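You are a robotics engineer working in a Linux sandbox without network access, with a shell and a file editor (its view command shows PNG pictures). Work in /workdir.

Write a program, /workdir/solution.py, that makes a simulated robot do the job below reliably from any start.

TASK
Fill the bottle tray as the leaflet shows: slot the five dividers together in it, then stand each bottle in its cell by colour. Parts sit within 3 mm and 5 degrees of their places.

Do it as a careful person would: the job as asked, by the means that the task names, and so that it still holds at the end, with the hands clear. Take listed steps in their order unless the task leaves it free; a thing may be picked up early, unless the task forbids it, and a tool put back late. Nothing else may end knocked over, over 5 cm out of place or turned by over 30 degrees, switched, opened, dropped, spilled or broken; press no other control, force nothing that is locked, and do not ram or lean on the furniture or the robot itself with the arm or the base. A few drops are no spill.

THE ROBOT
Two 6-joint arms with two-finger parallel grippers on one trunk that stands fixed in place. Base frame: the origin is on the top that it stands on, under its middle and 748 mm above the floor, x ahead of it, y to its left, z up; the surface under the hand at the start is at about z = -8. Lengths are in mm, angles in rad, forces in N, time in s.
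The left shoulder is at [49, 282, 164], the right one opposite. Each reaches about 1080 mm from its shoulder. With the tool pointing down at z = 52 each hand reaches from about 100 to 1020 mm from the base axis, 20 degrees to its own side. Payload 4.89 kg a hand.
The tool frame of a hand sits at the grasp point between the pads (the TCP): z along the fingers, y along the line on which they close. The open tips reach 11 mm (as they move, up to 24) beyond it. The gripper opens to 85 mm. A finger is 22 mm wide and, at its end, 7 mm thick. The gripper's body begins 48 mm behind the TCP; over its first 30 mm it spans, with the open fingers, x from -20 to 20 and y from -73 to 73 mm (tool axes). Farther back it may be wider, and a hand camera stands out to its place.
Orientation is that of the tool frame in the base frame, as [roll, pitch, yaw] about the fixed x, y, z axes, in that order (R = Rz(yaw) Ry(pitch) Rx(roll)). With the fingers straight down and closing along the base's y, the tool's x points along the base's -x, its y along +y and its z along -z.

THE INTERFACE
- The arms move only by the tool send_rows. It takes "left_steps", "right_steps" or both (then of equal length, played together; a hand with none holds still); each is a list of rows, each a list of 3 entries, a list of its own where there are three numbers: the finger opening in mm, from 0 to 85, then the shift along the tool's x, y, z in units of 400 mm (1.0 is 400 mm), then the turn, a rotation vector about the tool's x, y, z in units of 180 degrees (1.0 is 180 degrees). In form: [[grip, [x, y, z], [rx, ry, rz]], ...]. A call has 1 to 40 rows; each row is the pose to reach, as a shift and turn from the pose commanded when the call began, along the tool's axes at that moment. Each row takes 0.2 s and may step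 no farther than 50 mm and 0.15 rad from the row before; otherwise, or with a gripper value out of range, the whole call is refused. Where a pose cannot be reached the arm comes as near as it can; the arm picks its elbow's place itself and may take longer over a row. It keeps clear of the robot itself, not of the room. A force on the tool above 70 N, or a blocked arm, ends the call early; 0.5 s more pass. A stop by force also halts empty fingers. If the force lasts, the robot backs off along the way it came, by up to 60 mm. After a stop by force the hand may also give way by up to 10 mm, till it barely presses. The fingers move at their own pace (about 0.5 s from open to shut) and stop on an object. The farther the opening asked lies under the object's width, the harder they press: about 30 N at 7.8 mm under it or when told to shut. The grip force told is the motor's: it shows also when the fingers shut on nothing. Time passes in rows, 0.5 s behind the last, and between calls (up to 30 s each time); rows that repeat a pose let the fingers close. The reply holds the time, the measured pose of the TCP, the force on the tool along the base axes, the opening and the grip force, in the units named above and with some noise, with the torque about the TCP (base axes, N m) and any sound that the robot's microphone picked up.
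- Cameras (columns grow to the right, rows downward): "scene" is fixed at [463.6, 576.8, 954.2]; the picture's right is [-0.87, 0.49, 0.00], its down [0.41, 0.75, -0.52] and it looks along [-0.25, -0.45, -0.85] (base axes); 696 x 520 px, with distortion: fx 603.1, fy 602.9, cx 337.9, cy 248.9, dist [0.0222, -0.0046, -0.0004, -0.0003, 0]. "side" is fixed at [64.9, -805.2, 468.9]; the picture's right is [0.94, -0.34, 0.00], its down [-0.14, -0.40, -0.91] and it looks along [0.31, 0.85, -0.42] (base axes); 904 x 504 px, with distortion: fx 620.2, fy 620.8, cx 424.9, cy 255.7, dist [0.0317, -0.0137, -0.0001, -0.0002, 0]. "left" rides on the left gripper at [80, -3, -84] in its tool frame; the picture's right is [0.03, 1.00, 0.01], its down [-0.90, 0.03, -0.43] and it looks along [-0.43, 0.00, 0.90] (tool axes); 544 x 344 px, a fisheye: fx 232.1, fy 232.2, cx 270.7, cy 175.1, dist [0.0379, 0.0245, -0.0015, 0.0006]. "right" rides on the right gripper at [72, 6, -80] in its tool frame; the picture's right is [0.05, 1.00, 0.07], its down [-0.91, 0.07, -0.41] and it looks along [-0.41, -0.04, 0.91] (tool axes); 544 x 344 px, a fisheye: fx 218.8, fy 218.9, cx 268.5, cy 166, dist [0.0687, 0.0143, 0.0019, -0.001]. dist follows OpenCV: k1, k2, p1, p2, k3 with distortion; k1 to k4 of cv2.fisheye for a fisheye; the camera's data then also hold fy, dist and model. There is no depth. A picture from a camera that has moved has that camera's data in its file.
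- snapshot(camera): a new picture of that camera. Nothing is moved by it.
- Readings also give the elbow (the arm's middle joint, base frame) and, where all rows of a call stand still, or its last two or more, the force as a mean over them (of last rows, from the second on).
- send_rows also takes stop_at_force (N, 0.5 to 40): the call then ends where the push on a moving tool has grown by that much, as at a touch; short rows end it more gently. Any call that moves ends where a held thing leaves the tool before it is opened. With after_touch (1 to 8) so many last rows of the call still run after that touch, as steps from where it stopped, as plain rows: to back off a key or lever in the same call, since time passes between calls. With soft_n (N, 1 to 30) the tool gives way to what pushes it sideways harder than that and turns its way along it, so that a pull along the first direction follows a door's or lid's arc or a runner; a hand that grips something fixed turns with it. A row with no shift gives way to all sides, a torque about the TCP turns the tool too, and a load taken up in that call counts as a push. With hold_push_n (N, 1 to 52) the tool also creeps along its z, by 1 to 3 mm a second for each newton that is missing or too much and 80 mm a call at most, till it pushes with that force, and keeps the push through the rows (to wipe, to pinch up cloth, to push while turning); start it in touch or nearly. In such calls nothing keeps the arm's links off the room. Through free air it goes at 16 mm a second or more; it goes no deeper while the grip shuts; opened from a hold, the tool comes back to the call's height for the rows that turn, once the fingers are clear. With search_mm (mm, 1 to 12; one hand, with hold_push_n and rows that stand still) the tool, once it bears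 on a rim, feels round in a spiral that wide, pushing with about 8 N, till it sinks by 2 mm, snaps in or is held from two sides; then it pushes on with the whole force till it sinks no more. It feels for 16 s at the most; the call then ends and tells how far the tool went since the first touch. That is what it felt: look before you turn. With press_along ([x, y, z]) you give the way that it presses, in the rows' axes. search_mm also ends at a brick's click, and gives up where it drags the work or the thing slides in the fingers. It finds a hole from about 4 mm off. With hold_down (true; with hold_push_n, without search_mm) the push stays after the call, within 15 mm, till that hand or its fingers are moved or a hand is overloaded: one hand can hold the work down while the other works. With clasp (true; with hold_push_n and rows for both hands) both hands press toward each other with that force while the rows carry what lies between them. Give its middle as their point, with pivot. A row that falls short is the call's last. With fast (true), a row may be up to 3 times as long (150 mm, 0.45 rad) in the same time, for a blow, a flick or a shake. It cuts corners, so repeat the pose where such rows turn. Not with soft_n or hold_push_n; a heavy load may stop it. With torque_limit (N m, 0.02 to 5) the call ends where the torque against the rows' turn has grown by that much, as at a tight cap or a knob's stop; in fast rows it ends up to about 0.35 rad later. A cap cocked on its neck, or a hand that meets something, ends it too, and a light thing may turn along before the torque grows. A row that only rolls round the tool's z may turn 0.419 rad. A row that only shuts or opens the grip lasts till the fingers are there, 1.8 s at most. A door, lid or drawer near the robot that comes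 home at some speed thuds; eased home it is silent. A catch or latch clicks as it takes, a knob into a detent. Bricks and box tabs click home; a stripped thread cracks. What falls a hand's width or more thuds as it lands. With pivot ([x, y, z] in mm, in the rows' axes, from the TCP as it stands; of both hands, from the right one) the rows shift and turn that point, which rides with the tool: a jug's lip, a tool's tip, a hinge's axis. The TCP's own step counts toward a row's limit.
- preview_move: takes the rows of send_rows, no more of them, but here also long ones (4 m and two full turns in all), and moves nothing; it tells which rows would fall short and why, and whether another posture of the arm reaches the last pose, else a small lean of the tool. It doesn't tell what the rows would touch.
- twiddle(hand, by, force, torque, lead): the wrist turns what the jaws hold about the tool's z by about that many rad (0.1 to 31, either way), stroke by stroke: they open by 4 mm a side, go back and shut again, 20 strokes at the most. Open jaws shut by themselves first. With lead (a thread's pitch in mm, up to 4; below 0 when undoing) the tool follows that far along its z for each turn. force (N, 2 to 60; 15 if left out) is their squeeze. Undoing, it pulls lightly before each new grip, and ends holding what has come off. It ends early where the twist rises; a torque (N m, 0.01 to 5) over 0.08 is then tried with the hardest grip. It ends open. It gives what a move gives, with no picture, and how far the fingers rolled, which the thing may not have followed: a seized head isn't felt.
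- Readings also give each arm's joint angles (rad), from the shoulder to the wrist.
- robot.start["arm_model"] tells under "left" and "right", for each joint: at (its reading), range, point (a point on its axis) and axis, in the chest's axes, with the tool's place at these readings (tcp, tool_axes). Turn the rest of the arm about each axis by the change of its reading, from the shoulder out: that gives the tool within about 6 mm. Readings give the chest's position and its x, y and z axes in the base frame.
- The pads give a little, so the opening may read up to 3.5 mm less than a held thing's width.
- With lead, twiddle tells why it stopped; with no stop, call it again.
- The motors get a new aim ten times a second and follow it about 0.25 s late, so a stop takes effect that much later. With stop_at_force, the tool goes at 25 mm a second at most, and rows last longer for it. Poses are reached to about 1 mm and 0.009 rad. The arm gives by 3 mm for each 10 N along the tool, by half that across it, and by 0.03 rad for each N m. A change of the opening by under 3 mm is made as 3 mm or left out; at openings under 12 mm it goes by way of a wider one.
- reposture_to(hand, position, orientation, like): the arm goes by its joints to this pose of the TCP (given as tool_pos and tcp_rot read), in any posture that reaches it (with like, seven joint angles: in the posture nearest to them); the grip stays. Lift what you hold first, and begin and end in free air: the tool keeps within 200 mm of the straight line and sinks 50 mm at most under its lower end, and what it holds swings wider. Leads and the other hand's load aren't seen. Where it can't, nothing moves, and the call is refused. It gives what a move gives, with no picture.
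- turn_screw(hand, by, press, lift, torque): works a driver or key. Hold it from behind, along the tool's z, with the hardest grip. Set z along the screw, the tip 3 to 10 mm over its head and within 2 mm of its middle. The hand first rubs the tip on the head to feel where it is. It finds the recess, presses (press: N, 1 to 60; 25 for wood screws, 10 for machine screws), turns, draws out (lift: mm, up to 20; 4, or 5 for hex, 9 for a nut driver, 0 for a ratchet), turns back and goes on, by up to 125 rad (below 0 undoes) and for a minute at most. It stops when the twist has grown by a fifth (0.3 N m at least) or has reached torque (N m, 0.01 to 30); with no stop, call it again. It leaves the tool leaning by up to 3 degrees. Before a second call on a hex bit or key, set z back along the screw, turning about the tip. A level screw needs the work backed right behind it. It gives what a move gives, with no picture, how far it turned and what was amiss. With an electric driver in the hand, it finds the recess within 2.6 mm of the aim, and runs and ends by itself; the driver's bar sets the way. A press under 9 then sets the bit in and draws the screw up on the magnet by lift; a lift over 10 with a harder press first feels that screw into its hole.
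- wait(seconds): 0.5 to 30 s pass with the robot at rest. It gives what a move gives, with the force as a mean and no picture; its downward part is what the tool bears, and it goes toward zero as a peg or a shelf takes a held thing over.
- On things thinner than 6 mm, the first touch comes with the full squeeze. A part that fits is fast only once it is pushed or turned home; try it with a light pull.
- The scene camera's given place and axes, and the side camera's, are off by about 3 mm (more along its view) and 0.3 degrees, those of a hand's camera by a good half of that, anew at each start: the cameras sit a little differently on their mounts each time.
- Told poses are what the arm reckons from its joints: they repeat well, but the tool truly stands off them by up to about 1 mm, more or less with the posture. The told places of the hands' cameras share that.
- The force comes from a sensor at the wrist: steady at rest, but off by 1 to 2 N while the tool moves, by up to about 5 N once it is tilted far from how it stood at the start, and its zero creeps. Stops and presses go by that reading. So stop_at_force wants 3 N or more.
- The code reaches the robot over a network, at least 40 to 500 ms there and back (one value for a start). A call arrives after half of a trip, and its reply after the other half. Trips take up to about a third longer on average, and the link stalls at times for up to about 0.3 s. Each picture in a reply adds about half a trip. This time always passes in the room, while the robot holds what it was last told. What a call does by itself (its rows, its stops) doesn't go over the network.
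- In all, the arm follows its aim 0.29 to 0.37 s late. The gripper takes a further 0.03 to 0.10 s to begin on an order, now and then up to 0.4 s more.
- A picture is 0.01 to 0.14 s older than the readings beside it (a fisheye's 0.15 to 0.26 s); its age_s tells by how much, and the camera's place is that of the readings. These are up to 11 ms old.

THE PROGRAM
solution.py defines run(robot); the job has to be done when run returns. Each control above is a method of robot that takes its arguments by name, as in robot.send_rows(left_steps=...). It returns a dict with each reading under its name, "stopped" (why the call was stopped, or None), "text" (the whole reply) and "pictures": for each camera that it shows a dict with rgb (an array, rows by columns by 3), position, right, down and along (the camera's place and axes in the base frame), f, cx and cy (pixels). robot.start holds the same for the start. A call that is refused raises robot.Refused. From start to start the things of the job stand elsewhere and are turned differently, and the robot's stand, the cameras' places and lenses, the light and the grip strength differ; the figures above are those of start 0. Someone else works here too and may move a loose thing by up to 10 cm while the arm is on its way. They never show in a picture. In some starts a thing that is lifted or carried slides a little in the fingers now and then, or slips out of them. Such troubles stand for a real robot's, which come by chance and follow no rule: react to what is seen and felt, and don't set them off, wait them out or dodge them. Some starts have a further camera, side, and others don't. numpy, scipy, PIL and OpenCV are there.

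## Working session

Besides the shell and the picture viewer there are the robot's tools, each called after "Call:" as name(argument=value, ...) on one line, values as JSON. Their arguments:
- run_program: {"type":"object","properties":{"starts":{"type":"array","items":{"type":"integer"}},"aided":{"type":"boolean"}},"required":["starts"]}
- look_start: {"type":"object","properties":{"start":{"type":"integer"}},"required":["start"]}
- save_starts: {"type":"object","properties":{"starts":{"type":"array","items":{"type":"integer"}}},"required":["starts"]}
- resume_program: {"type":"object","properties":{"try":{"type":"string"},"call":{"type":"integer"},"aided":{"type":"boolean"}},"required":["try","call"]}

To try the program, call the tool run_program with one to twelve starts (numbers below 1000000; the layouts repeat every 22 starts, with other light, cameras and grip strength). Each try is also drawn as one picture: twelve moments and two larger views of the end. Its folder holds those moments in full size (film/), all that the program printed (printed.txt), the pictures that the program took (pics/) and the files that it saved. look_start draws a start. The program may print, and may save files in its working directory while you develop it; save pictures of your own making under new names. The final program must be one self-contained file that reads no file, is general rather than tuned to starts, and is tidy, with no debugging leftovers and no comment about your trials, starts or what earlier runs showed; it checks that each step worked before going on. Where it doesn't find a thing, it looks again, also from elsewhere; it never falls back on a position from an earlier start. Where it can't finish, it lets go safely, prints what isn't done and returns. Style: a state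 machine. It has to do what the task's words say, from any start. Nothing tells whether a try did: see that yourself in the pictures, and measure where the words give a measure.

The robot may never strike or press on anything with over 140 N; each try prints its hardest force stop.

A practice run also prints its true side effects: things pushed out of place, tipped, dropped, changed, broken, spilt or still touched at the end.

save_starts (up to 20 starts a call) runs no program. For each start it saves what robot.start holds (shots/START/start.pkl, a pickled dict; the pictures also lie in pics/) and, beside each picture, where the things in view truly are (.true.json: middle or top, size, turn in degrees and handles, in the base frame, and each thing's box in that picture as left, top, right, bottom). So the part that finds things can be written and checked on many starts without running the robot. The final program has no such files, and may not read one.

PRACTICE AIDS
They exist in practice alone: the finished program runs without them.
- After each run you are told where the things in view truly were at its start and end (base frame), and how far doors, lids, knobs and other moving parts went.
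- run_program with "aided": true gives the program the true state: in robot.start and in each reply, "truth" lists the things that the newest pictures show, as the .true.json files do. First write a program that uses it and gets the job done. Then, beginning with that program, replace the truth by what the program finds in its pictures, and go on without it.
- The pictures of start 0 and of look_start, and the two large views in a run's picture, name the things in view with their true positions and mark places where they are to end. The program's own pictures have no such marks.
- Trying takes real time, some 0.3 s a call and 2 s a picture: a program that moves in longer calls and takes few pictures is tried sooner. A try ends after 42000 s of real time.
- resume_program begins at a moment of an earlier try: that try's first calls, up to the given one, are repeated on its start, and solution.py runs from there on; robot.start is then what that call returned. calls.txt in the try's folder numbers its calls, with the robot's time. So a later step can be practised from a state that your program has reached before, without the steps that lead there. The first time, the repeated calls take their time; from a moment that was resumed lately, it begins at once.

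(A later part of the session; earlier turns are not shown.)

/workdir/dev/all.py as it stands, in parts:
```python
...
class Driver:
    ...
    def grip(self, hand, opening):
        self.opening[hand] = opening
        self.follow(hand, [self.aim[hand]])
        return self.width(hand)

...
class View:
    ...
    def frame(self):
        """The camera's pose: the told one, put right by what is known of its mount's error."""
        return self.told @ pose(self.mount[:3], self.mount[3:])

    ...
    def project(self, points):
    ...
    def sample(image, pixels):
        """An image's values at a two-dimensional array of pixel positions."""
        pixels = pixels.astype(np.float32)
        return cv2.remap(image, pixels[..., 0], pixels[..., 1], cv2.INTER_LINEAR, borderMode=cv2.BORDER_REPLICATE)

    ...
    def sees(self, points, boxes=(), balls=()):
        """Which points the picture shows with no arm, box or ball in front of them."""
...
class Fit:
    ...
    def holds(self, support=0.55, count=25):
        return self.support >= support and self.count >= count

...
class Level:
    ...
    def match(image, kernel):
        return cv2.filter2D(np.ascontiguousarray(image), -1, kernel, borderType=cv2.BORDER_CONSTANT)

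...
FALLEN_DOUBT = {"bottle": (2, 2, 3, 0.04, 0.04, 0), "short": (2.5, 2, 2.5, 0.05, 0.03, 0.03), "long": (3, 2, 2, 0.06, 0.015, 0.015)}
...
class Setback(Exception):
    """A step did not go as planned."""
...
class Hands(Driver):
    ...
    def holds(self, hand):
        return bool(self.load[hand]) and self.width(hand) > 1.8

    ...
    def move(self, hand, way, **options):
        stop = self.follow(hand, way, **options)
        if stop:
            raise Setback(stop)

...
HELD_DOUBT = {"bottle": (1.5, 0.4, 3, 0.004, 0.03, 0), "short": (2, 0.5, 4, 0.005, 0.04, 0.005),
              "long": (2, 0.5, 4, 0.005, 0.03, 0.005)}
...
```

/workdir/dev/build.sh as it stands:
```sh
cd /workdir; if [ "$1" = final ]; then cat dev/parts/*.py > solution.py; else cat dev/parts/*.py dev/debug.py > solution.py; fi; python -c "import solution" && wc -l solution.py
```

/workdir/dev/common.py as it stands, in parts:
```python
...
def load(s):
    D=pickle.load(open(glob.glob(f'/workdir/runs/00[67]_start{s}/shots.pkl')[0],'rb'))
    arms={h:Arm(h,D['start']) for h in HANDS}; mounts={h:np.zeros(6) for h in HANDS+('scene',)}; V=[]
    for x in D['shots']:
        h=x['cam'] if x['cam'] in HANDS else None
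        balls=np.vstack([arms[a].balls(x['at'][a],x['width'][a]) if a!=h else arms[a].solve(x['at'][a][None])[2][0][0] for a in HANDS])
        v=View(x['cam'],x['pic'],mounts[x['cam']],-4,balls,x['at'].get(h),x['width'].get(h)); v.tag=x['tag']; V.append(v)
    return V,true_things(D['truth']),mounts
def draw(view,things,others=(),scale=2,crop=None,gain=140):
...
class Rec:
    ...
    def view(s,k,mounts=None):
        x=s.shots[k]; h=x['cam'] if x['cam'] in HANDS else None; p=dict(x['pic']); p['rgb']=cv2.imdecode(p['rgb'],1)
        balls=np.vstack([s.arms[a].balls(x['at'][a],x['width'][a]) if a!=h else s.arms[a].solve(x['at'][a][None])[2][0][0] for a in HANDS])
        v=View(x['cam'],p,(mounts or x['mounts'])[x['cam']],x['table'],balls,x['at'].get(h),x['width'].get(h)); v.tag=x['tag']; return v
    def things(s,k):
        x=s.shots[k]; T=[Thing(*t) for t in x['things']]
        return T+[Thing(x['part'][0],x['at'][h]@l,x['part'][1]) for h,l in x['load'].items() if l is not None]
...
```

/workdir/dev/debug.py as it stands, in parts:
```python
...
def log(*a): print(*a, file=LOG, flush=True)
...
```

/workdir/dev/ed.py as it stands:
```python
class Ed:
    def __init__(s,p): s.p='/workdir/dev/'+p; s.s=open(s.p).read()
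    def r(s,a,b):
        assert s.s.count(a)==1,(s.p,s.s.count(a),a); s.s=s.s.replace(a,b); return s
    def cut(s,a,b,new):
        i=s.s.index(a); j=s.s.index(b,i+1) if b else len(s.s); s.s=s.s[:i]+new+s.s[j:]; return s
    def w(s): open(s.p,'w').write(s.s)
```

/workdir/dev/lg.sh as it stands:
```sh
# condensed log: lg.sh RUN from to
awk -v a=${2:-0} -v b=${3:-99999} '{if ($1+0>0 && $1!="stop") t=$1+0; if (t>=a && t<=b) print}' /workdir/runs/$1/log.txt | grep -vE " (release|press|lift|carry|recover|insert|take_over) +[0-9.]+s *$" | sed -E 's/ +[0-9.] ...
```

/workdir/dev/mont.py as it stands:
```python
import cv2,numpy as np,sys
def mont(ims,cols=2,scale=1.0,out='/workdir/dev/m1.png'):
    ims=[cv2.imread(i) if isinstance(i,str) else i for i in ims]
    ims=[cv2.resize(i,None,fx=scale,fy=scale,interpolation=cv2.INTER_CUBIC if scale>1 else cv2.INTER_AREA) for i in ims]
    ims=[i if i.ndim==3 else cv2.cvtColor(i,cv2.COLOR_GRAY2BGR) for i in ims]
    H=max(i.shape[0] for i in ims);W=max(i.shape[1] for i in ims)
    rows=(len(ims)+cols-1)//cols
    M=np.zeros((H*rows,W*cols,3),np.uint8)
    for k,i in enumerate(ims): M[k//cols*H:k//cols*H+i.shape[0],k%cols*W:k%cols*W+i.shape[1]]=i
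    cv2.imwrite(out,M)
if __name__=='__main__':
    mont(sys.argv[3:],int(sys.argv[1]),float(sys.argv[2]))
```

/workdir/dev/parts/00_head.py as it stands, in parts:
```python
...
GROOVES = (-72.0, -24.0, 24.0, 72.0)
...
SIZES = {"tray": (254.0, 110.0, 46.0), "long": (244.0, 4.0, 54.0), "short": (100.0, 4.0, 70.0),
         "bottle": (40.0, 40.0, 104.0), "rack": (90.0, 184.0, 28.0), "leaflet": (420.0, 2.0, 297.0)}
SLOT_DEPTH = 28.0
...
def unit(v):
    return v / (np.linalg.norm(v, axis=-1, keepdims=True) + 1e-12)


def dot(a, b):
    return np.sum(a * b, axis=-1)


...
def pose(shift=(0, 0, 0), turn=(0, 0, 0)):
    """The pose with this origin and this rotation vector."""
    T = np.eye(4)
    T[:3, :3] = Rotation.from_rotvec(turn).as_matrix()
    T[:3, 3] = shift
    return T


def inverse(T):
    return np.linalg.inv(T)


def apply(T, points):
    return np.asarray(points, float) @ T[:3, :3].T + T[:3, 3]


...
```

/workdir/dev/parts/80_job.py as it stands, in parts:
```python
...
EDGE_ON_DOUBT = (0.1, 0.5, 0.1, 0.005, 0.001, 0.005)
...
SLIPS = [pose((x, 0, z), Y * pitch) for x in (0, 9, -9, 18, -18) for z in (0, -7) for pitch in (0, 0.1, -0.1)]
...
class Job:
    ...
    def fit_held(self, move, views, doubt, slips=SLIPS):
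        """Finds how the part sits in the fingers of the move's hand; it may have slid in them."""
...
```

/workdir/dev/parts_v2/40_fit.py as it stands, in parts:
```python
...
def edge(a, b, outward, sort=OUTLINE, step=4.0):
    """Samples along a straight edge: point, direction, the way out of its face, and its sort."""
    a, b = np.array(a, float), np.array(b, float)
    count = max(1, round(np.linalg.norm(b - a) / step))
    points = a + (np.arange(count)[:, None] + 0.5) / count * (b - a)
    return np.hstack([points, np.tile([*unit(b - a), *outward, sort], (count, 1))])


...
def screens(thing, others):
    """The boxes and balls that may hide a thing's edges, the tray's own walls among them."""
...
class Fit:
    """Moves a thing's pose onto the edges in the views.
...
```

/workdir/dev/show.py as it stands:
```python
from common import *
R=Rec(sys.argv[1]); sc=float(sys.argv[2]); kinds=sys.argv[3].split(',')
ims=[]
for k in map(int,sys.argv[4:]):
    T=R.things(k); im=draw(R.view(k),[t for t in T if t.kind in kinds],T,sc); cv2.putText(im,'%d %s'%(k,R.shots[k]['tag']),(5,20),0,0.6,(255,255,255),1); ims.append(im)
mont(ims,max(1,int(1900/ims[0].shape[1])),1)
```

View /workdir/dev/m1.png

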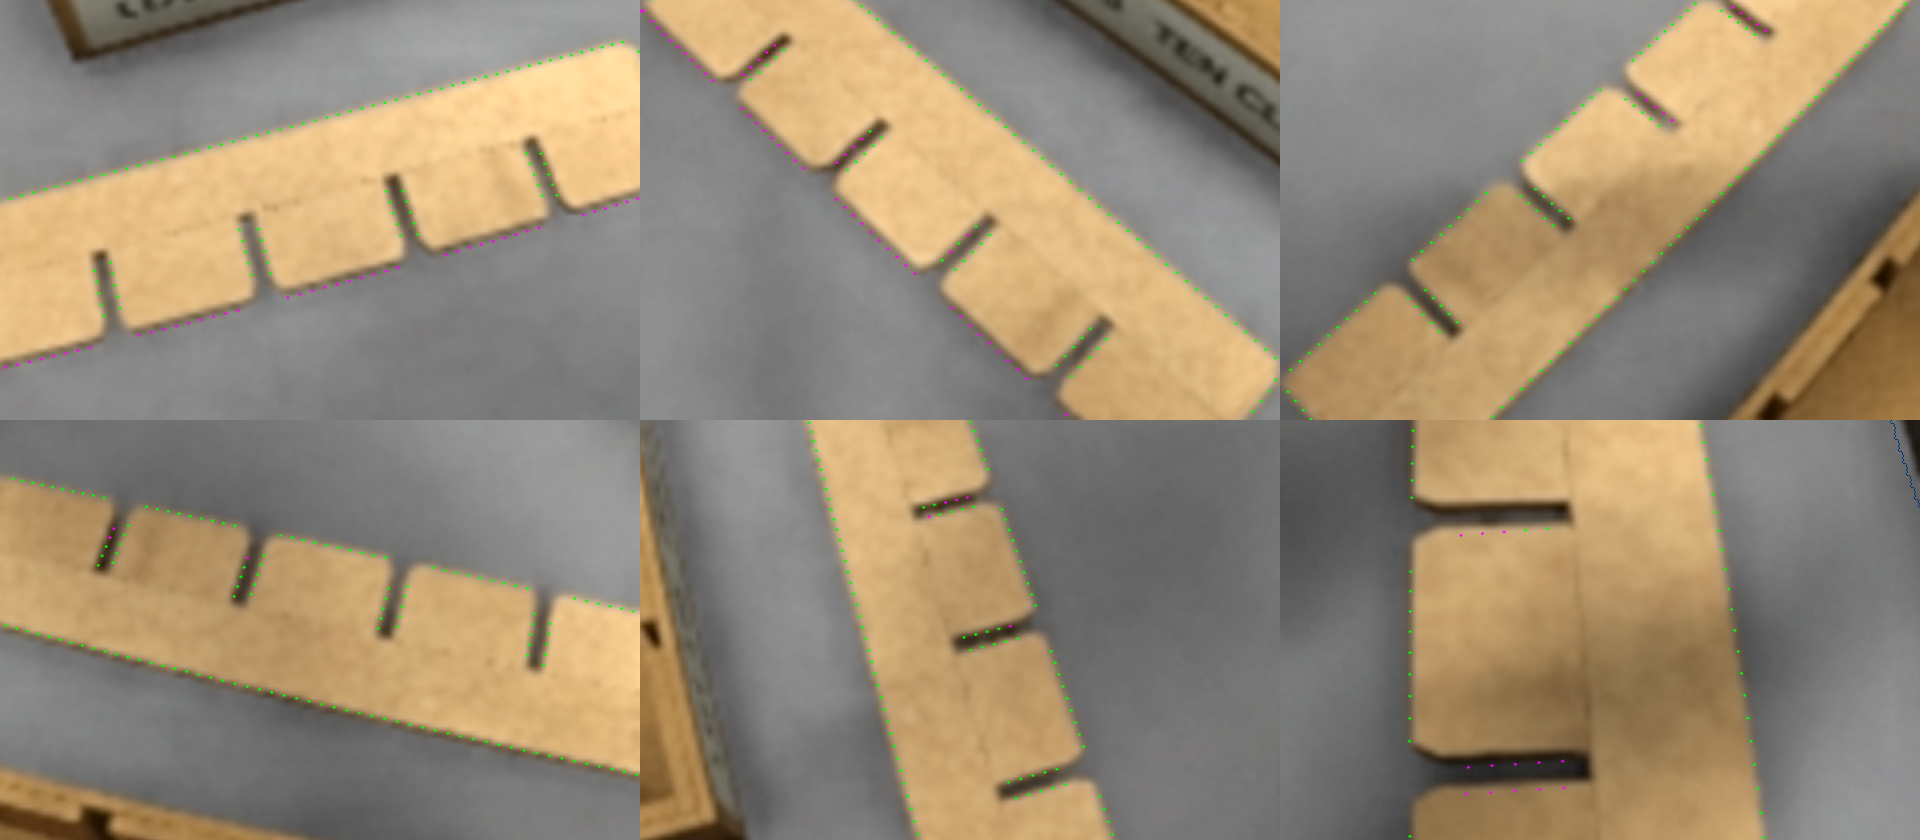

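```bash
cd /workdir/dev; python - <<'E'
from ed import Ed
e=Ed('parts/40_fit.py')
e.r('''    """A divider's outline and slots; upright, also the lit strip of its top edge."""
''','''    """A divider's outline and slots; upright, also the lit strip of its top edge; lying, those of its lit face."""
''')
e.r('''x = slot + 3 * side''','''x = slot + SLOT_HALF * side''')
e.r('''for x, s in ((a, -1), (b, 1))]
    return np.vstack(rows)
''','''for x, s in ((a, -1), (b, 1))]
    rows = np.vstack(rows)
    if thing.at[2, 1] * np.sign(eye[1]) > FLAT:
        rows = rows[rows[:, 4] == 0]
        rows[:, [1, 7]] = thick * np.sign(eye[1]), 0
    return rows
''')
e.r('PROFILE_STEP = 0.5\n','PROFILE_STEP = 0.5\nSLOT_HALF = 3\nFLAT = 0.75\n')
e.w()
E
cat > t_flat.py <<'E'
import common
from common import *
import re
cases=[]
for f in sorted(glob.glob('/workdir/runs/01[2-9]_*/log.txt')):
    seen=[]
    for l in open(f):
        m=re.match(r'\s*\d+\s+(\d+) examine .*tilt ([\d.]+)/(\d+)',l)
        if m and 'divider' in l and len(seen)<3: seen.append(int(m.group(1)))
    if seen: cases.append((f.split('/')[3],seen))
for run,ks in cases:
    R=Rec(run)
    for k in ks:
        n=k
        while n<len(R.shots) and R.shots[n]['tag']=='examine' and n<k+5: n+=1
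        if n>=len(R.shots) or n==k: continue
        V=[R.view(j) for j in range(k,n)]; T=R.things(n); tr=[t for j in range(k,n) for t in R.shots[j]['truth'] or []]
        for t in T:
            if t.kind in('short','long') and t.tilt>0.3:
                c=[x for x in tr if x['name']==t.name]
                if not c: continue
                x=min(c,key=lambda x:np.linalg.norm(t.middle-x['centre'])); out=''
                at=t.at.copy()
                for flat,sh in ((2,3),(0.75,3),(0.75,2.2)):
                    common.FLAT=flat; common.SLOT_HALF=sh; t.at=at.copy()
                    f=Fit(t,V,T,FALLEN_DOUBT[t.kind],Z*t.size[2]/2,reach=7); out+=' | %s dt %.1f s %.2f/%.2f'%((t.middle-x['centre']).round(1),np.degrees(t.tilt)-x['tilt'],f.support,f.end_support)
                print(run,k,t.kind,x['tilt'],'n%.2f'%abs(t.at[2,1]),out)
E
python t_flat.py
```

```text
013_start33 42 short 30 n0.08  | [ 0.2 -0.1 -3.4] dt 0.1 s 0.96/0.94 | [ 0.2 -0.1 -3.4] dt 0.1 s 0.96/0.94 | [ 0.2 -0.1 -3.4] dt 0.1 s 0.96/0.94
013_start45 87 short 90 n1.00  | [ 0.3 -0.2  2. ] dt -0.4 s 0.97/0.99 | [ 0.1 -0.2  1.4] dt -0.1 s 0.98/1.00 | [ 0.1 -0.2  1.4] dt -0.1 s 0.98/1.00
013_start47 48 short 90 n1.00  | [-0.4  0.4 -1.2] dt -2.9 s 0.96/0.96 | [-1.1  0.4 -1.3] dt -0.2 s 1.00/0.99 | [-1.1  0.4 -1.3] dt -0.3 s 1.00/0.99
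013_start55 27 short 92 n1.00  | [ 0.3 -1.2 -1.7] dt 2.8 s 0.95/0.97 | [ 0.1 -0.7 -1.9] dt 0.2 s 1.00/0.99 | [ 0.1 -0.7 -1.9] dt 0.2 s 1.00/0.99
013_start61 27 short 90 n0.01  | [ 0.2 -0.5 -0.6] dt -0.0 s 0.99/0.98 | [ 0.2 -0.5 -0.6] dt -0.0 s 0.99/0.98 | [ 0.2 -0.5 -0.6] dt -0.0 s 0.99/0.98
013_start61 62 short 90 n1.00  | [-0.   0.1 -0.1] dt -3.2 s 0.99/0.98 | [-0.1 -0.5 -0.7] dt -0.1 s 1.00/1.00 | [-0.1 -0.5 -0.7] dt -0.1 s 1.00/1.00
013_start61 81 short 90 n1.00  | [ 0.9 -0.4 -1.3] dt 4.0 s 0.99/0.98 | [ 0.2  0.4 -0.8] dt -0.1 s 0.99/0.98 | [ 0.2  0.4 -0.8] dt -0.0 s 0.99/0.98
017_start31 21 short 90 n0.01  | [ 0.2  0.7 -2. ] dt -0.2 s 0.94/0.92 | [ 0.2  0.7 -2. ] dt -0.2 s 0.94/0.92 | [ 0.2  0.7 -2. ] dt -0.2 s 0.94/0.92
017_start47 49 short 95 n0.97  | [-0.6 -0.8 -1.9] dt -0.7 s 0.99/0.98 | [-0.5 -0.6 -2.2] dt -0.0 s 1.00/0.99 | [-0.5 -0.6 -2.2] dt -0.0 s 1.00/0.99
018_start31 82 short 18 n0.01  | [ 0.6  0.1 -1.4] dt -0.3 s 0.90/0.92 | [ 0.6  0.1 -1.4] dt -0.3 s 0.90/0.92 | [ 0.6  0.1 -1.4] dt -0.3 s 0.90/0.92
018_start31 226 short 0 n0.00  | [-0.1  0.3 -1.1] dt 179.6 s 0.90/0.82 | [-0.1  0.3 -1.1] dt 179.6 s 0.90/0.82 | [-0.1  0.3 -1.1] dt 179.6 s 0.90/0.82
018_start31 290 short 150 n0.10  | [ 0.5  0.5 -0.4] dt -119.4 s 0.84/0.60 | [ 0.5  0.5 -0.4] dt -119.4 s 0.84/0.60 | [ 0.5  0.5 -0.4] dt -119.4 s 0.84/0.60
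018_start47 48 short 90 n0.60  | [-1.3 -0.4 -2.2] dt 0.6 s 0.90/0.87 | [-1.3 -0.4 -2.2] dt 0.6 s 0.90/0.87 | [-1.3 -0.3 -2.1] dt 0.6 s 0.90/0.85
019_start12 27 long 90 n1.00  | [-0.4  0.1 -0.9] dt 2.2 s 0.91/0.93 | [-0.1  0.3 -1.3] dt 0.3 s 1.00/1.00 | [-0.2  0.4 -1.3] dt 0.4 s 1.00/1.00
019_start14 31 long 90 n1.00  | [-0.3 -0.1 -2.3] dt 4.2 s 0.94/0.95 | [-0.3  0.6 -2.4] dt 0.2 s 1.00/1.00 | [-0.3  0.6 -2.3] dt 0.1 s 1.00/1.00
019_start15 23 long 55 n0.84  | [ 0.9  0.8 -0.6] dt -0.9 s 0.96/0.93 | [ 0.4 -0.1 -1.8] dt 3.2 s 0.94/0.88 | [ 0.5 -0.1 -1.9] dt 3.3 s 0.92/0.81
019_start17 21 long 39 n0.58  | [-0.5 -0.1 -0.7] dt 102.5 s 0.82/0.55 | [-0.5 -0.1 -0.7] dt 102.5 s 0.82/0.55 | [-0.6 -0.  -0.7] dt 102.5 s 0.81/0.54
019_start20 23 long 90 n1.00  | [-0.7 -0.9 -1.4] dt 4.2 s 0.94/0.93 | [-0.8 -0.4 -1.9] dt 1.0 s 1.00/1.00 | [-0.8 -0.4 -2. ] dt 1.3 s 1.00/1.00
019_start20 35 long 90 n1.00  | [-0.7 -1.  -1.6] dt 4.2 s 0.95/0.93 | [-0.8 -0.5 -1.9] dt 0.9 s 0.99/1.00 | [-0.8 -0.5 -2.1] dt 1.2 s 0.99/1.00
019_start20 47 long 90 n1.00  | [-0.6 -0.9 -1.7] dt 4.6 s 0.94/0.91 | [-0.7 -0.4 -1.9] dt 1.2 s 0.99/1.00 | [-0.7 -0.4 -2.1] dt 1.5 s 0.99/1.00
019_start22 21 long 79 n0.93  | [-0.8  0.6  1.4] dt -4.2 s 0.94/0.96 | [-0.7 -0.1 -0.1] dt 0.0 s 0.99/0.99 | [-0.7 -0.1 -0.2] dt 0.1 s 0.99/0.98
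019_start23 37 long 90 n1.00  | [-0.6  0.8  0.5] dt 4.4 s 0.92/0.95 | [-1.1  0.3  0.3] dt 0.2 s 1.00/1.00 | [-1.1  0.3  0.3] dt 0.2 s 1.00/1.00
019_start23 48 long 90 n1.00  | [-0.4  0.7  0.5] dt 4.6 s 0.92/0.95 | [-1.1  0.2  0.3] dt 0.1 s 1.00/1.00 | [-1.1  0.2  0.3] dt 0.2 s 1.00/1.00
```

```bash
cd /workdir/dev; python - <<'E'
from ed import Ed
Ed('parts/40_fit.py').r('SLOT_HALF = 3\nFLAT = 0.75\n','FLAT = 0.88\n').r('SLOT_HALF * side','3 * side').w()
E
sh lg.sh 019_start17 60 300 | cut -c1-160; sh lg.sh 019_start15 60 300 | cut -c1-160;  python show.py 019_start17 1.15 long 21 22 23 24 25 26 27 28 31
```

```text
 69 9 calibrate miss [] []
 69 15 choose long at [412.7 309.1 32.6] by left w4 p[ 0. 46.] dir[ 0. -0. -1.] cost 1.8 
 74 15 approach err[ 0. 0.2 -1.4] tilt 0.0/0 1.00/1.00/124 d[-1. -0.9 0. 0. 0. 0.1]
 82 16 grasp 
 stop left [347.3 121.6 181.9] F [1. 0.6 0.1] w 0.0 INJECTED: the held thing left the tool [] short 35.9
 105 16 search miss [('long', None)] [] leads [([414. , 244.7, 45.9])]
 129 21 examine miss [] [('long', ([414.5, 244.9, 46.3]), 'err[-0.5 -0.1 -0.7] tilt 141.5/39')]
 129 26 examine miss [] [('long', ([414.5, 244.9, 46.3]), '')]
 129 26 choose long at [414.5 244.9 46.3] by left w4 p[108. 12.] dir[0.4 0. 0.9] cost 45.0 RELAY 
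 140 26 approach err[-0.1 -0.6 -0.2] tilt 141.0/39 0.94/0.94/65 d[-0.5 -0.5 -0.4 0.5 -0. -0.1]
 147 27 grasp 
 160 27 hand_over long at [339.3 0.7 248.5] by right w4 p[ 0. 46.] dir[ 0.5 -0. -0.9] cost 11.0 err[ 0.3 -0.3 -0.5] tilt 94.4/85 0.93/0.00/112 d[ 0. -0.5 0.3 -1
 168 29 grasp 
 188 29 show 
 191 29 align err[ 0.7 -0.4 -0.4] tilt 0.6/179 0.64/0.22/284 d[-0.7 -0.2 -0.1 -0.4 -0.2 -0.1] n64 W 
 stop right [320.4 53.2 60.5] F [-0.1 1. 1.3] w 3.9 the forc [] short 6.7
 204 33 check off [-2.7 0.6] 0.81/0.10/93 true err[-0.2 -1.3 -1. ] tilt 0.0/180
 206 34 finish 
 77 10 calibrate miss [] []
 77 16 choose long at [348.5 299.7 31.6] by left w4 p[ 0. 46.] dir[ 0. -0. -1.] cost 2.2 
 81 16 approach err[ 1.4 0.6 -2.4] tilt 0.0/0 1.00/1.00/172 d[ 0.9 -0.1 0. -0. -0. -0. ]
 90 17 grasp 
 stop left [317.3 163.1 180.7] F [-0.1 0.3 0.2] w 0.0 INJECTED: the held thing left the tool [] short 35.9
 116 17 search miss [('long', None)] [] leads [([323.8, 188.9, 42.9])]
 144 23 examine miss [] [('long', ([323.9, 188.8, 43.4]), 'err[ 0.9 0.8 -0.6] tilt 54.1/55')]
 144 28 examine miss [] [('long', ([323.9, 188.8, 43.4]), '')]
 144 28 choose long at [323.9 188.8 43.4] by left w4 p[48. 46.] dir[ 0. -0. -1.] cost 17.8 
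 159 28 approach err[1.4 0.8 0.1] tilt 54.8/55 1.00/0.98/107 d[ 0.5 0.6 0.2 0.7 0.2 -0.1]
 168 29 grasp 
 182 29 show 
 184 29 align err[ 0. 0.6 -1.3] tilt 0.6/0 0.89/0.56/271 d[ 0.1 -0.1 -0.4 0.3 0.3 -0.1] n6 W 
 stop left [306.8 106.2 63.1] F [-0.4 -0.3 1.5] w 4.1 the force [] short 5.9
 199 33 check off [0.1 0.6] 1.00/1.00/121 true err[ 0. 0.5 -2.1] tilt 0.0/0
 202 34 finish 
```

View /workdir/dev/m1.png

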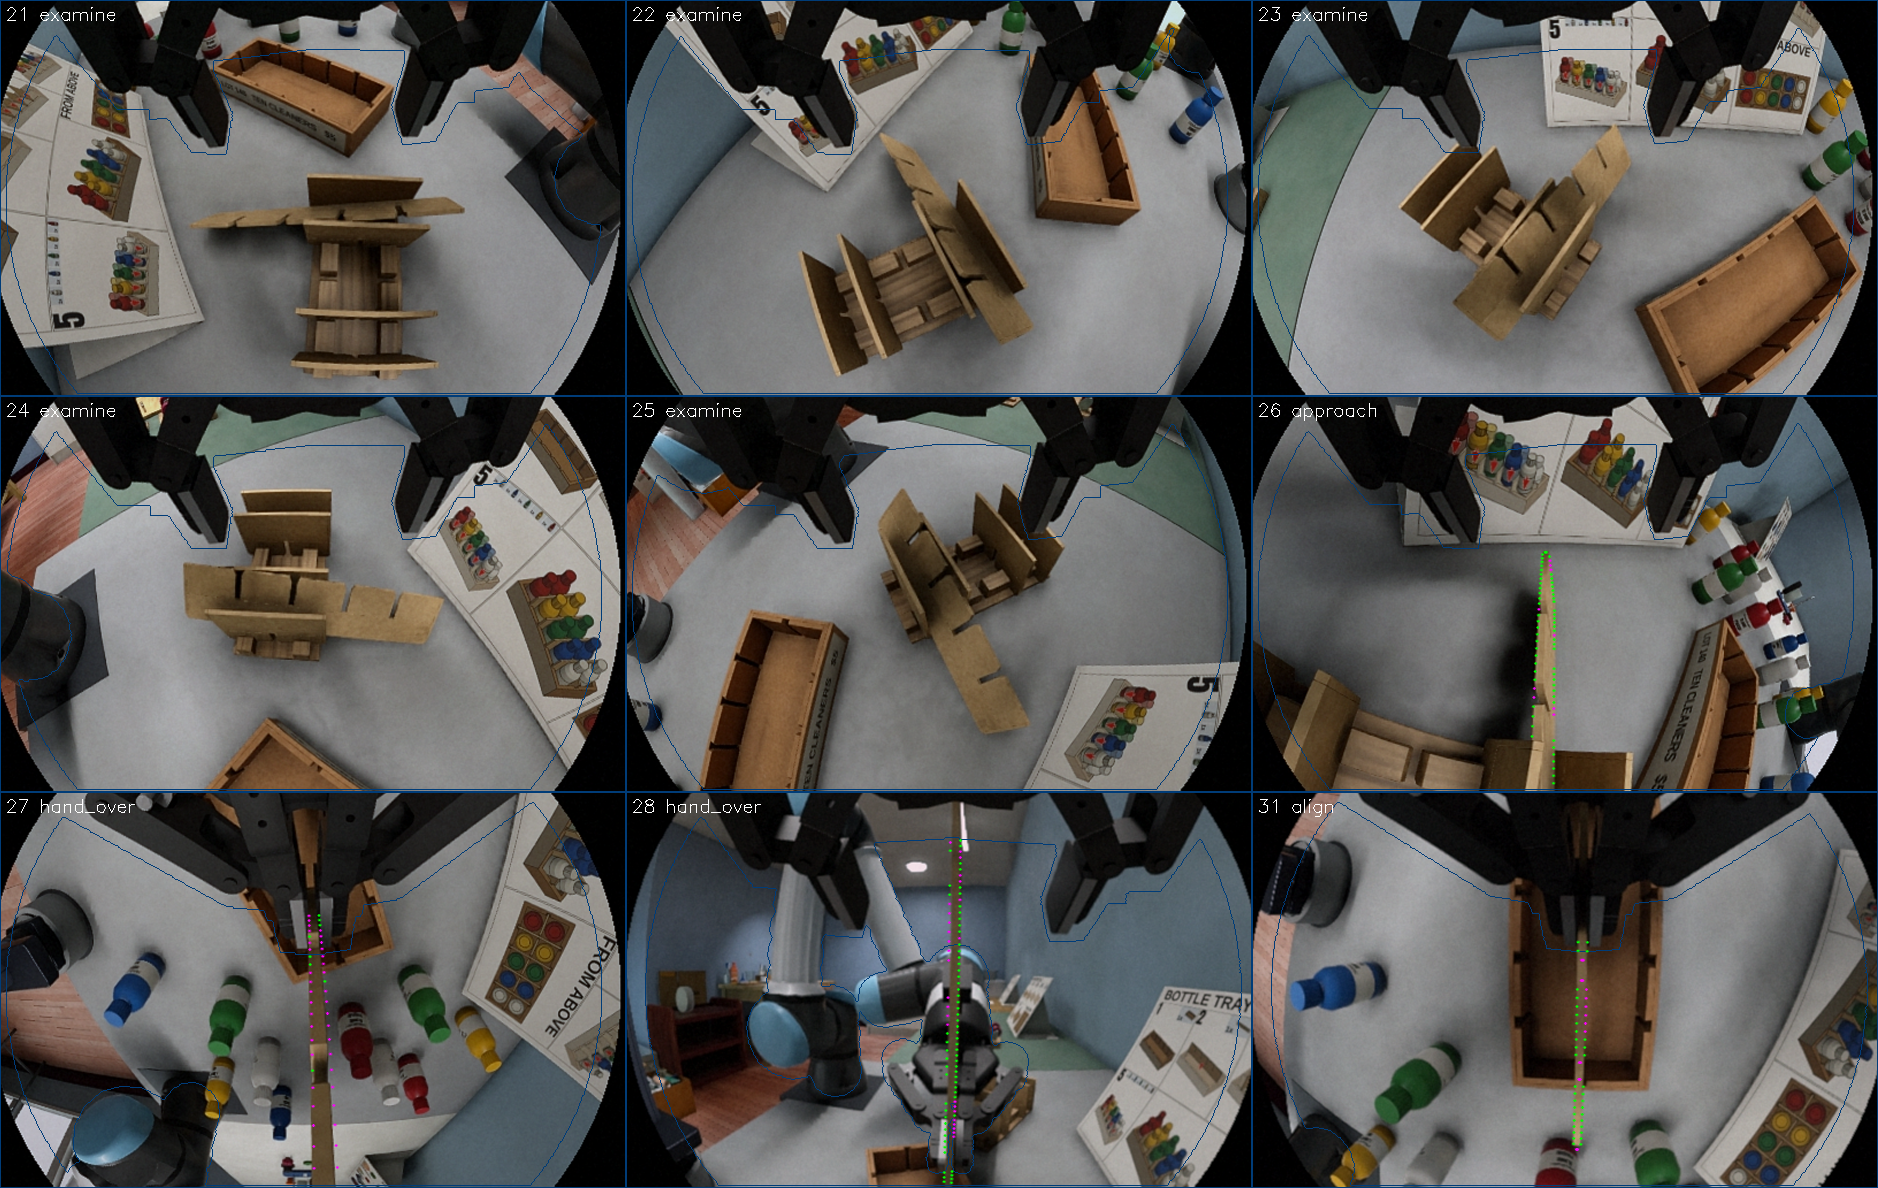

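```bash
cd /workdir/dev; python - <<'E'
from ed import Ed
e=Ed('parts/55_fallen.py')
e.r('''def find_fallen(part,''','''def slot_evidence(part, views, others):
    """How much more a divider's slots show where they should than they do by its opposite edge."""
    length, thickness, height = part.size
    depths, evidence = np.arange(5, SLOT_DEPTH - 3, 3), 0.0
    own, opposite = (height - depths, depths) if part.kind == "long" else (depths, height - depths)
    for view, slot, (sign, heights) in itertools.product(views, SLOTS[part.kind], ((1, own), (-1, opposite))):
        eye = apply(inverse(part.at), view.frame[:3, 3]) - (slot, 0, heights.mean())
        points = apply(part.at, [[(slot + x, np.sign(eye[1]) * thickness / 2, z) for x in range(-9, 10)] for z in heights])
        seen = view.sees(points.reshape(-1, 3), *screens(part, others)).reshape(len(heights), -1).all(1)
        if seen.sum() > 2 and abs(unit(eye)[1]) > 0.25:
            pixels = view.project(points[seen])
            colours = view.sample(view.rgb, pixels).mean(0)
            ridge = dot(colours[6:-6] - colours[:-12], colours[6:-6] - colours[12:]).max()
            contrast = np.sqrt(max(ridge, 0)) / (np.linalg.norm(colours.mean(0)) + 0.1)
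            detail = min(np.linalg.norm(pixels[0, 0] - pixels[0, -1]) / 18, 1)
            evidence += sign * seen.mean() * detail * np.clip(contrast / 0.1 - 1, -1, 1)
    return evidence


def find_fallen(part,''')
e.w()
Ed('parts/00_head.py').r('SLOT_DEPTH = 28.0\n','SLOTS = {"long": GROOVES, "short": (0.0,), "bottle": ()}\nSLOT_DEPTH = 28.0\n').w()
Ed('parts/40_fit.py').r('''    slots = GROOVES if thing.kind == "long" else (0.0,)
''','''    slots = SLOTS[thing.kind]
''').w()
E
cat > t_slotev.py <<'E'
from common import *
import re
held={'long':[], 'short':[]}
for f in sorted(glob.glob('/workdir/runs/01[1-9]_*/log.txt')):
    run=f.split('/')[3]
    try: R=Rec(run)
    except Exception: continue
    if 'load' not in R.shots[0]: continue
    seen=0
    for l in open(f):
        m=re.match(r'\s*\d+\s+(\d+) (examine|align|show) .*tilt ([\d.]+)/(\d+)',l)
        if not m: continue
        k=int(m.group(1))
        if m.group(2)=='examine' and 'divider' in l and seen<4:
            seen+=1; n=k
            while n<len(R.shots) and R.shots[n]['tag']=='examine' and n<k+5: n+=1
            if n>=len(R.shots) or n==k: continue
            V=[R.view(j) for j in range(k,n)]; T=R.things(n); t=T[-1]
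            if t.kind!='bottle': print(run,k,t.kind,m.group(3),m.group(4),'ev %.2f'%slot_evidence(t,V,T))
        elif m.group(2)!='examine' and R.shots[k]['part'][0]!='bottle' and (' W ' in l or m.group(2)=='show'):
            if m.group(2)=='align' and R.shots[k+2]['tag']=='align' if k+2<len(R.shots) else False: k+=2
            T=R.things(k); V=[R.view(k),R.view(k+1)]; t=T[-1]; Fit(t,V,T,HELD_DOUBT[t.kind],Z*50,reach=12)
            ev=slot_evidence(t,V,T); held[t.kind].append(round(ev,2))
            if ev<0.1: print('   held',run,k,t.kind,m.group(2),m.group(4),'%.2f'%ev)
for k,v in held.items(): print(k,len(v),np.percentile(v,[0,5,25,50,100]))
E
python t_slotev.py
```

```text
   held 012_start59 37 short align 1 -0.16
   held 013_start55 49 short align 0 -0.03
017_start31 21 short 89.8 90 ev 1.24
017_start33 52 short 9.8 10 ev 5.41
018_start31 82 short 17.7 18 ev 1.77
018_start31 226 short 179.6 0 ev 1.56
   held 018_start31 236 short show 178 -0.58
018_start31 290 short 30.6 150 ev 0.21
   held 018_start31 296 short show 180 -1.25
018_start31 340 short 80.5 82 ev 0.20
018_start53 23 short 4.8 5 ev 4.89
   held 019_start17 31 long align 179 -4.87
019_start31 63 short 5.1 5 ev 3.63
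   held 019_start97 49 short show 1 -0.17
long 37 [-4.87  2.51  4.9   5.87  6.95]
short 147 [-1.25  0.36  0.8   0.89  1.86]
```

```bash
cd /workdir/dev; sed -i "s/T=R.things(n); t=T\[-1\]/T=R.things(n); t=max([t for t in T if t.kind in ('short','long')],key=lambda t:t.tilt)/; s/^        elif m.group(2)!='examine' and/        elif len(sys.argv)>1 and m.group(2)!='examine' and/" t_slotev.py; python t_slotev.py; python - <<'E'
from common import *
ims=[]
for run,k in (('012_start59',38),('013_start55',50),('019_start97',50),('018_start31',237),('018_start31',297),('019_start75',19)):
    R=Rec(run); T=R.things(k); ims.append(draw(R.view(k),[T[-1]],T,4,crop=(500,400)))
mont(ims,3,1)
E
```

```text
013_start33 42 short 30.1 30 ev 2.98
013_start33 73 long 100.5 97 ev 2.99
013_start33 84 long 100.3 97 ev 3.35
013_start33 95 long 100.5 97 ev 2.92
013_start45 87 short 89.1 90 ev 9.58
013_start47 48 short 87.2 90 ev 7.23
013_start47 98 long 50.5 51 ev 3.86
013_start47 109 long 115.7 112 ev 4.48
013_start47 120 long 115.0 112 ev 4.16
013_start55 27 short 94.8 92 ev 7.44
013_start55 65 long 77.4 78 ev 3.60
013_start55 75 long 93.3 90 ev 3.61
013_start55 85 short 89.1 90 ev 7.19
013_start61 27 short 90.0 90 ev 2.36
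013_start61 62 short 87.2 90 ev 7.03
013_start61 81 short 94.0 90 ev 6.75
017_start31 21 short 89.8 90 ev 2.74
017_start31 76 long 4.2 5 ev 0.00
017_start31 81 long 4.6 5 ev 0.00
017_start31 86 long 3.9 5 ev 0.00
017_start33 42 short 9.5 10 ev 5.32
017_start33 52 short 9.8 10 ev 5.41
017_start33 69 short 5.0 5 ev 4.21
017_start33 81 short 10.1 10 ev 5.39
017_start47 49 short 94.5 95 ev 7.36
018_start31 82 short 17.7 18 ev 2.64
018_start31 226 short 179.6 0 ev -5.06
018_start31 290 short 30.6 150 ev -3.51
018_start31 340 short 80.5 82 ev 0.20
018_start33 42 short 33.6 34 ev 1.62
018_start33 53 short 33.7 34 ev 1.38
018_start33 64 short 33.6 34 ev 1.84
018_start33 75 short 33.5 34 ev 6.99
018_start47 48 short 90.6 90 ev 6.03
018_start53 23 short 4.8 5 ev 4.89
019_start12 27 long 90.2 90 ev 36.81
019_start14 21 short 95.0 90 ev 1.99
019_start14 31 long 94.0 90 ev 29.93
019_start14 42 short 94.6 90 ev 4.25
019_start14 52 short 94.1 90 ev 1.75
019_start15 23 long 54.1 55 ev 36.47
019_start17 21 long 141.5 39 ev -22.19
019_start20 23 long 93.6 90 ev 27.43
019_start20 35 long 94.0 90 ev 26.48
019_start20 47 long 94.2 90 ev 26.23
019_start20 59 long 94.0 90 ev 27.78
019_start22 21 long 74.9 79 ev 33.48
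019_start23 27 short 92.5 90 ev 4.08
019_start23 37 long 94.4 90 ev 28.09
019_start23 48 long 94.5 90 ev 27.93
019_start23 59 long 94.7 90 ev 27.90
019_start31 63 short 5.1 5 ev 3.63Traceback (most recent call last):
  File "/workdir/dev/t_slotev.py", line 25, in <module>
    for k,v in held.items(): print(k,len(v),np.percentile(v,[0,5,25,50,100]))
                                            ~~~~~~~~~~~~~^^^^^^^^^^^^^^^^^^^
    return _quantile_unchecked(
        a, q, axis, out, overwrite_input, method, keepdims, weights)
    return _ureduce(a,
                    func=_quantile_ureduce_func,
    ...<5 lines>...
                    overwrite_input=overwrite_input,
                    method=method)
    r = func(a, **kwargs)
    result = _quantile(arr,
                       quantiles=q,
    ...<2 lines>...
                       out=out,
                       weights=wgt)
    slices_having_nans = np.isnan(arr[-1, ...])
                                  ~~~^^^^^^^^^
IndexError: index -1 is out of bounds for axis 0 with size 0
```

```bash
cd /workdir/dev; cat > t_slotev2.py <<'E'
from common import *
ev={'long':[], 'short':[]}
for f in sorted(glob.glob('/workdir/runs/01[1-9]_*/shots.pkl')):
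    R=Rec(f.split('/')[3])
    if 'load' not in R.shots[0]: continue
    ks=[k for k,s in enumerate(R.shots) if s['tag']=='survey']; n=ks[-1]+1
    if n>=len(R.shots): continue
    V=[R.view(k,R.shots[n]['mounts']) for k in ks]; T=R.things(n)
    for t in T:
        if t.kind in ev: ev[t.kind].append(slot_evidence(t,V,T))
for k,v in ev.items(): print(k,len(v),np.sort(v)[:8],np.percentile(v,[5,25,50,100]))
E
python t_slotev2.py
```

```text
long 43 [4.29 4.39 4.6  4.75 4.93 5.01 5.56 5.84] [ 4.62  6.05  7.65 13.01]
short 172 [0.38 0.45 0.65 0.74 0.75 0.81 0.87 0.95] [0.97 1.79 2.41 5.4 ]
```

```bash
cd /workdir/dev; python - <<'E'
from ed import Ed
Ed('parts/00_head.py').r('''    """A thing on the table: its kind, its pose and, for a bottle, its colour."""
''','''    """A thing on the table: its kind, its pose, a bottle's colour, and how sure it is which edge of a divider has the slots."""
''').r('''        self.size = np.array(SIZES[kind])
''','''        self.size, self.slot_evidence = np.array(SIZES[kind]), 1.0
''').w()
e=Ed('parts/60_bench.py')
e.r('''                        self.loose += [part] * bool(again.holds(sureness, 40) and again.end_support > sureness - 0.5)
''','''                        if again.holds(sureness, 40) and again.end_support > sureness - 0.5:
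                            self.adopt(part, views)
''')
e.r('''    def adopt(self, part):
        """Takes a part as found; a bottle's frame is turned so that its y is level."""
        if part.kind == "bottle":
            part.at = part.at @ pose(turn=Z * np.arctan2(part.at[2, 1], part.at[2, 0]))
        self.loose.append(part)
''','''    def check_slots(self, part, views):
        """Tells whether a divider's slots are on the edge where they were thought to be; if not, turns its frame over."""
        evidence = part.slot_evidence + slot_evidence(part, views, self.things())
        part.slot_evidence = abs(evidence)
        if evidence < 0:
            part.at = part.at @ pose(Z * part.size[2], X * np.pi)
        return evidence >= 0

    def adopt(self, part, views):
        """Takes a part as found; a tilted bottle's frame is turned so that its y is level."""
        if part.kind == "bottle" and part.tilt > 0.01:
            part.at = part.at @ pose(turn=Z * np.arctan2(part.at[2, 1], part.at[2, 0]))
        self.check_slots(part, views)
        self.loose.append(part)
''')
e.w()
e=Ed('parts/80_job.py')
e.r('bench.adopt(fit.thing)','bench.adopt(fit.thing, views)')
e.r('''            self.fit_held(move, views, EDGE_ON_DOUBT, SLIPS[:1])
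''','''            self.fit_held(move, views, EDGE_ON_DOUBT, SLIPS[:1])
        if face_on and not move.engaged and not bench.check_slots(part, views):
            hands.load[hand].at, move.end_spin = inverse(hands.at(hand)) @ part.at, None
            raise Setback(f"the {part.name} is upside down")
''')
e.r('if short > grip.give + 2:','if short > grip.give + 5:')
e.w()
Ed('parts/75_grips.py').r('(60.0, 56.0), 4, 6','(60.0, 56.0), 2, 6').w()
E
sh lg.sh 019_start20 100 1100 | grep -vE "search|examine.*''" | cut -c1-150 | grep -vE "grasp *$" | head -48; sh lg.sh 019_start31 | grep -E "approach|stop" | cut -c1-120
```

```text
 136 23 examine miss [] [('long', ([307.3, 136.1, -7.4]), 'err[-0.7 -0.9 -1.4] tilt 93.6/90')]
 136 28 choose long at [307.3 136.1 -7.4] by left w54 p[96. 27.] dir[0. 1. 0.] cost 93.8 RELAY 
 144 28 approach err[ 1.2 -0.1 -2.3] tilt 93.2/90 0.93/0.79/91 d[ 1.9 -0.9 -0.7 -0.4 0. 0.3]
 stop left [213.4 133.9 9.8] F [0.2 0.8 1.2] w 69.2 the force [] short 8.9
 196 35 examine miss [] [('long', ([307.3, 136. , -7.6]), 'err[-0.7 -1. -1.6] tilt 94.0/90')]
 196 40 choose long at [307.3 136. -7.6] by right w54 p[96. 27.] dir[0. 1. 0.] cost 94.0 RELAY 
 209 40 approach err[ 1.4 -0.3 -3.8] tilt 93.5/90 1.00/1.00/93 d[ 2.1 -2.2 -0.5 -0.4 -0. 0. ]
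 stop right [213.7 133.9 10.6] F [0.1 0.3 1.9] w 69.2 the force [] short 10.7
 264 47 examine miss [] [('long', ([307.4, 136. , -7.6]), 'err[-0.6 -1. -1.6] tilt 94.2/90')]
 264 52 choose long at [307.4 136. -7.6] by left w54 p[-96. 27.] dir[ 0. -1. 0.] cost 101.2 RELAY 
 277 52 approach err[-0.3 -0.3 -2.4] tilt 92.3/90 0.95/0.84/94 d[-0.3 0.8 -0.6 1.8 0. -0.1]
 stop left [210.9 134.1 9.3] F [-0.4 0.4 0.7] w 69.7 the force [] short 7.9
 333 59 examine miss [] [('long', ([308.3, 141.5, -7.4]), 'err[-1.7 -0.5 -1.4] tilt 94.0/90')]
 333 64 choose long at [308.3 141.5 -7.4] by right w54 p[-96. 27.] dir[ 0. -1. 0.] cost 100.9 RELAY 
 348 64 approach err[-1.2 0.5 -2.5] tilt 92.4/90 0.89/0.69/113 d[-0.5 1.2 -1. 1.5 0.1 -0.1]
 stop right [212.8 145.6 9.9] F [-0.8 0.8 1.9] w 69.2 the force [] short 8.3
 405 71 examine miss [] [('long', ([308.3, 141.6, -7.3]), 'err[-1.7 -0.4 -1.3] tilt 94.0/90')]
 405 76 choose long at [308.3 141.6 -7.3] by left w54 p[96. 27.] dir[0. 1. 0.] cost 119.8 RELAY 
 414 76 approach err[ 0.4 0.6 -2.3] tilt 93.4/90 0.93/0.80/92 d[ 2.1 -1. -1.1 -0.7 0.1 0.4]
 stop left [215.2 145.5 9.9] F [0.8 0.2 1.4] w 69.2 the force [] short 8.9
 466 83 examine miss [] [('long', ([308.4, 141.7, -7.5]), 'err[-1.6 -0.3 -1.5] tilt 93.0/90')]
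 466 88 choose long at [308.4 141.7 -7.5] by right w54 p[96. 27.] dir[0. 1. 0.] cost 119.5 RELAY 
 478 88 approach err[ 0.6 -0.1 -2.8] tilt 93.0/90 1.00/1.00/89 d[ 2.1 -1.4 -0.2 0. -0.1 0.2]
 stop right [214.7 145.4 10.1] F [0.1 0.9 1.9] w 69.2 the force [] short 9.4
 534 95 examine miss [] [('long', ([308.4, 141.7, -7.3]), 'err[-1.6 -0.3 -1.3] tilt 93.6/90')]
 534 100 choose 
 stop left [369.5 140.3 19.3] F [0.5 0. 1.1] w 0.0 the force [] short 15.7
 stop left [408.4 141. 19.2] F [-3.7 -0.3 10.6] w 0.0 [] short -0.1
 557 100 drag 
 596 106 examine miss [] [('long', ([343.7, 140.8, -7.3]), 'err[-1.3 -1.2 -1.3] tilt 94.0/90')]
 596 111 choose long at [343.7 140.8 -7.3] by left w54 p[96. 27.] dir[0. 1. 0.] cost 94.0 RELAY 
 604 111 approach err[ 0.2 -0.1 -2.4] tilt 93.5/90 0.99/0.98/87 d[-1.5 1.2 -1. 0.5 -0. 0.2]
 stop left [249.2 143.6 9.8] F [0.4 0.7 1.6] w 69.7 the force [] short 8.9
 656 118 examine miss [] [('long', ([343.7, 140.9, -7.5]), 'err[-1.3 -1.1 -1.5] tilt 93.2/90')]
 656 123 choose long at [343.7 140.9 -7.5] by right w54 p[96. 27.] dir[0. 1. 0.] cost 93.7 RELAY 
 669 123 approach err[ 1. -0.7 -2.8] tilt 92.8/90 1.00/1.00/90 d[ 2.3 -1.3 -0.4 -0.5 -0.1 0.3]
 stop right [249.4 144.2 10.2] F [0. 0.2 2.6] w 69.2 the force [] short 9.8
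 725 130 examine miss [] [('long', ([343.7, 140.9, -7.5]), 'err[-1.3 -1.1 -1.5] tilt 93.9/90')]
 725 135 choose long at [343.7 140.9 -7.5] by left w54 p[96. 27.] dir[ 0. -1. 0.] cost 94.2 RELAY 
 738 135 approach err[-2.3 -0.6 -2.1] tilt 93.2/90 0.94/0.79/93 d[ 1. 0.6 -0.5 0.7 0. -0.2]
 stop left [438.7 136.5 10. ] F [0.5 0.6 1.6] w 69.2 the force [] short 9.0
 788 142 examine miss [] [('long', ([343.6, 140.8, -7.6]), 'err[-1.4 -1.2 -1.6] tilt 94.4/90')]
 788 147 choose long at [343.6 140.8 -7.6] by left w54 p[-96. 27.] dir[ 0. -1. 0.] cost 101.4 RELAY 
 801 147 approach err[-0.9 -0.5 -2.6] tilt 93.2/90 0.96/0.88/94 d[-0.5 1.1 -0.7 1.2 -0. -0.1]
 stop left [248.5 142.4 9.6] F [1. 0.6 1.7] w 69.7 the force [] short 8.2
 849 154 examine miss [] [('long', ([343.7, 140.9, -7.4]), 'err[-1.3 -1.1 -1.4] tilt 93.8/90')]
 849 159 choose long at [343.7 140.9 -7.4] by right w54 p[96. 27.] dir[ 0. -1. 0.] cost 94.2 RELAY 
 864 159 approach err[-2.2 0.1 -1.7] tilt 93.4/90 1.00/1.00/90 d[ 0.9 0.4 -1.2 0.4 0.1 -0.1]
 48 9 approach err[ 2. 0.9 -1.7] tilt 0.0/0 0.88/0.35/155 d[ 1. 0.2 0. 0. -0. -0.1]
 stop left [ 267.1 1356.6 60.9] F [-0.3 2. 1. ] w 4.0 [] short 0.6
 stop left [ 266.9 1340.5 144.8] F [1. 1.2 0.9] w 4.0 [] short 0.6
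 stop left [ 335.9 1107. 56.6] F [-1.5 -1.3 -0.3] w 4.0 the force [] short 5.9
 95 17 approach err[ 2.9 3.3 -1.7] tilt 0.0/3 0.28/0.39/88 d[-2.1 -2.3 -0. 0. 0. -0.1]
 136 28 approach err[ 1.2 -0.3 -1.5] tilt 3.0/3 0.93/0.74/76 d[-1. 0. 0. -0. -0. -0.3]
 stop left [ 362. 1109.6 69.8] F [0.4 0.3 0.8] w 4.0 the force [] short 5.8
 stop left [ 354.2 1122.5 96.7] F [-0.1 -0.9 3.4] w 0.0 the force [] short 10.8
 181 36 approach err[ 0.6 -2.6 -0.9] tilt 0.0/4 0.92/0.60/72 d[-0.4 -0.7 -0. -0. -0. -0.2]
 stop left [ 295.4 1109.7 66.7] F [ 1.4 -0.1 1.7] w 4.0 the force [] short 4.7
 stop left [ 311.5 1097.5 95.5] F [ 1.7 -1.1 4.7] w 0.0 the force [] short 11.5
 230 44 approach err[ 3.3 9.4 -1.7] tilt 0.0/5 0.16/0.37/88 d[-2.5 -0.1 -0. -0. 0. 0.7]
 248 50 approach err[ 2.9 -2.7 -0.9] tilt 0.0/5 0.76/0.39/78 d[ 2.5 -0.2 -0. -0. -0. -0.1]
 stop left [ 334.6 1376.8 75.8] F [2.1 2.5 8.5] w 5.7 [] short 3.2
 stop left [ 335.2 1338. 151.4] F [-0.2 1.6 1.1] w 4.0 [] short -0.3
 stop left [ 291.4 1048.3 70.1] F [ 0.8 -0.4 1.2] w 4.0 the force [] short 7.0
 stop left [ 281.8 1060.9 96.8] F [ 0.9 -0.2 2.5] w 0.0 the force [] short 11.2
 296 58 approach err[ 1.7 14.2 -1.7] tilt 0.0/5 0.07/0.12/81 d[ 3.9 -0. 0. 0. -0. -0.1]
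 323 65 approach err[ 1. 0.7 -0.6] tilt 5.8/5 0.93/0.99/68 d[-0.3 -1.1 -0.5 -0.7 -0.3 -0.3]
 stop left [ 283.4 1401.1 78.5] F [0.5 6.6 8.2] w 9.7 [] short 4.4
 stop left [ 284.9 1354. 148.3] F [0.3 2.1 2.1] w 4.0 [] short -0.3
 stop left [ 252.8 1023.1 97.1] F [0.5 0.3 2.2] w 0.0 the force [] short 11.1
```

```bash
cd /workdir/dev; python - <<'E'
from ed import Ed
Ed('parts/60_bench.py').r('''"short": (1.5, 1, 1.5, 0.015, 0.02, 0.015), "long": (2, 1, 1.5, 0.015, 0.01, 0.01)}''','''"short": (1.5, 0.2, 1.5, 0.004, 0.02, 0.004),
                "long": (2, 0.2, 1.5, 0.004, 0.01, 0.003)}''').w()
E
sh build.sh
```

```text
2347 solution.py
```

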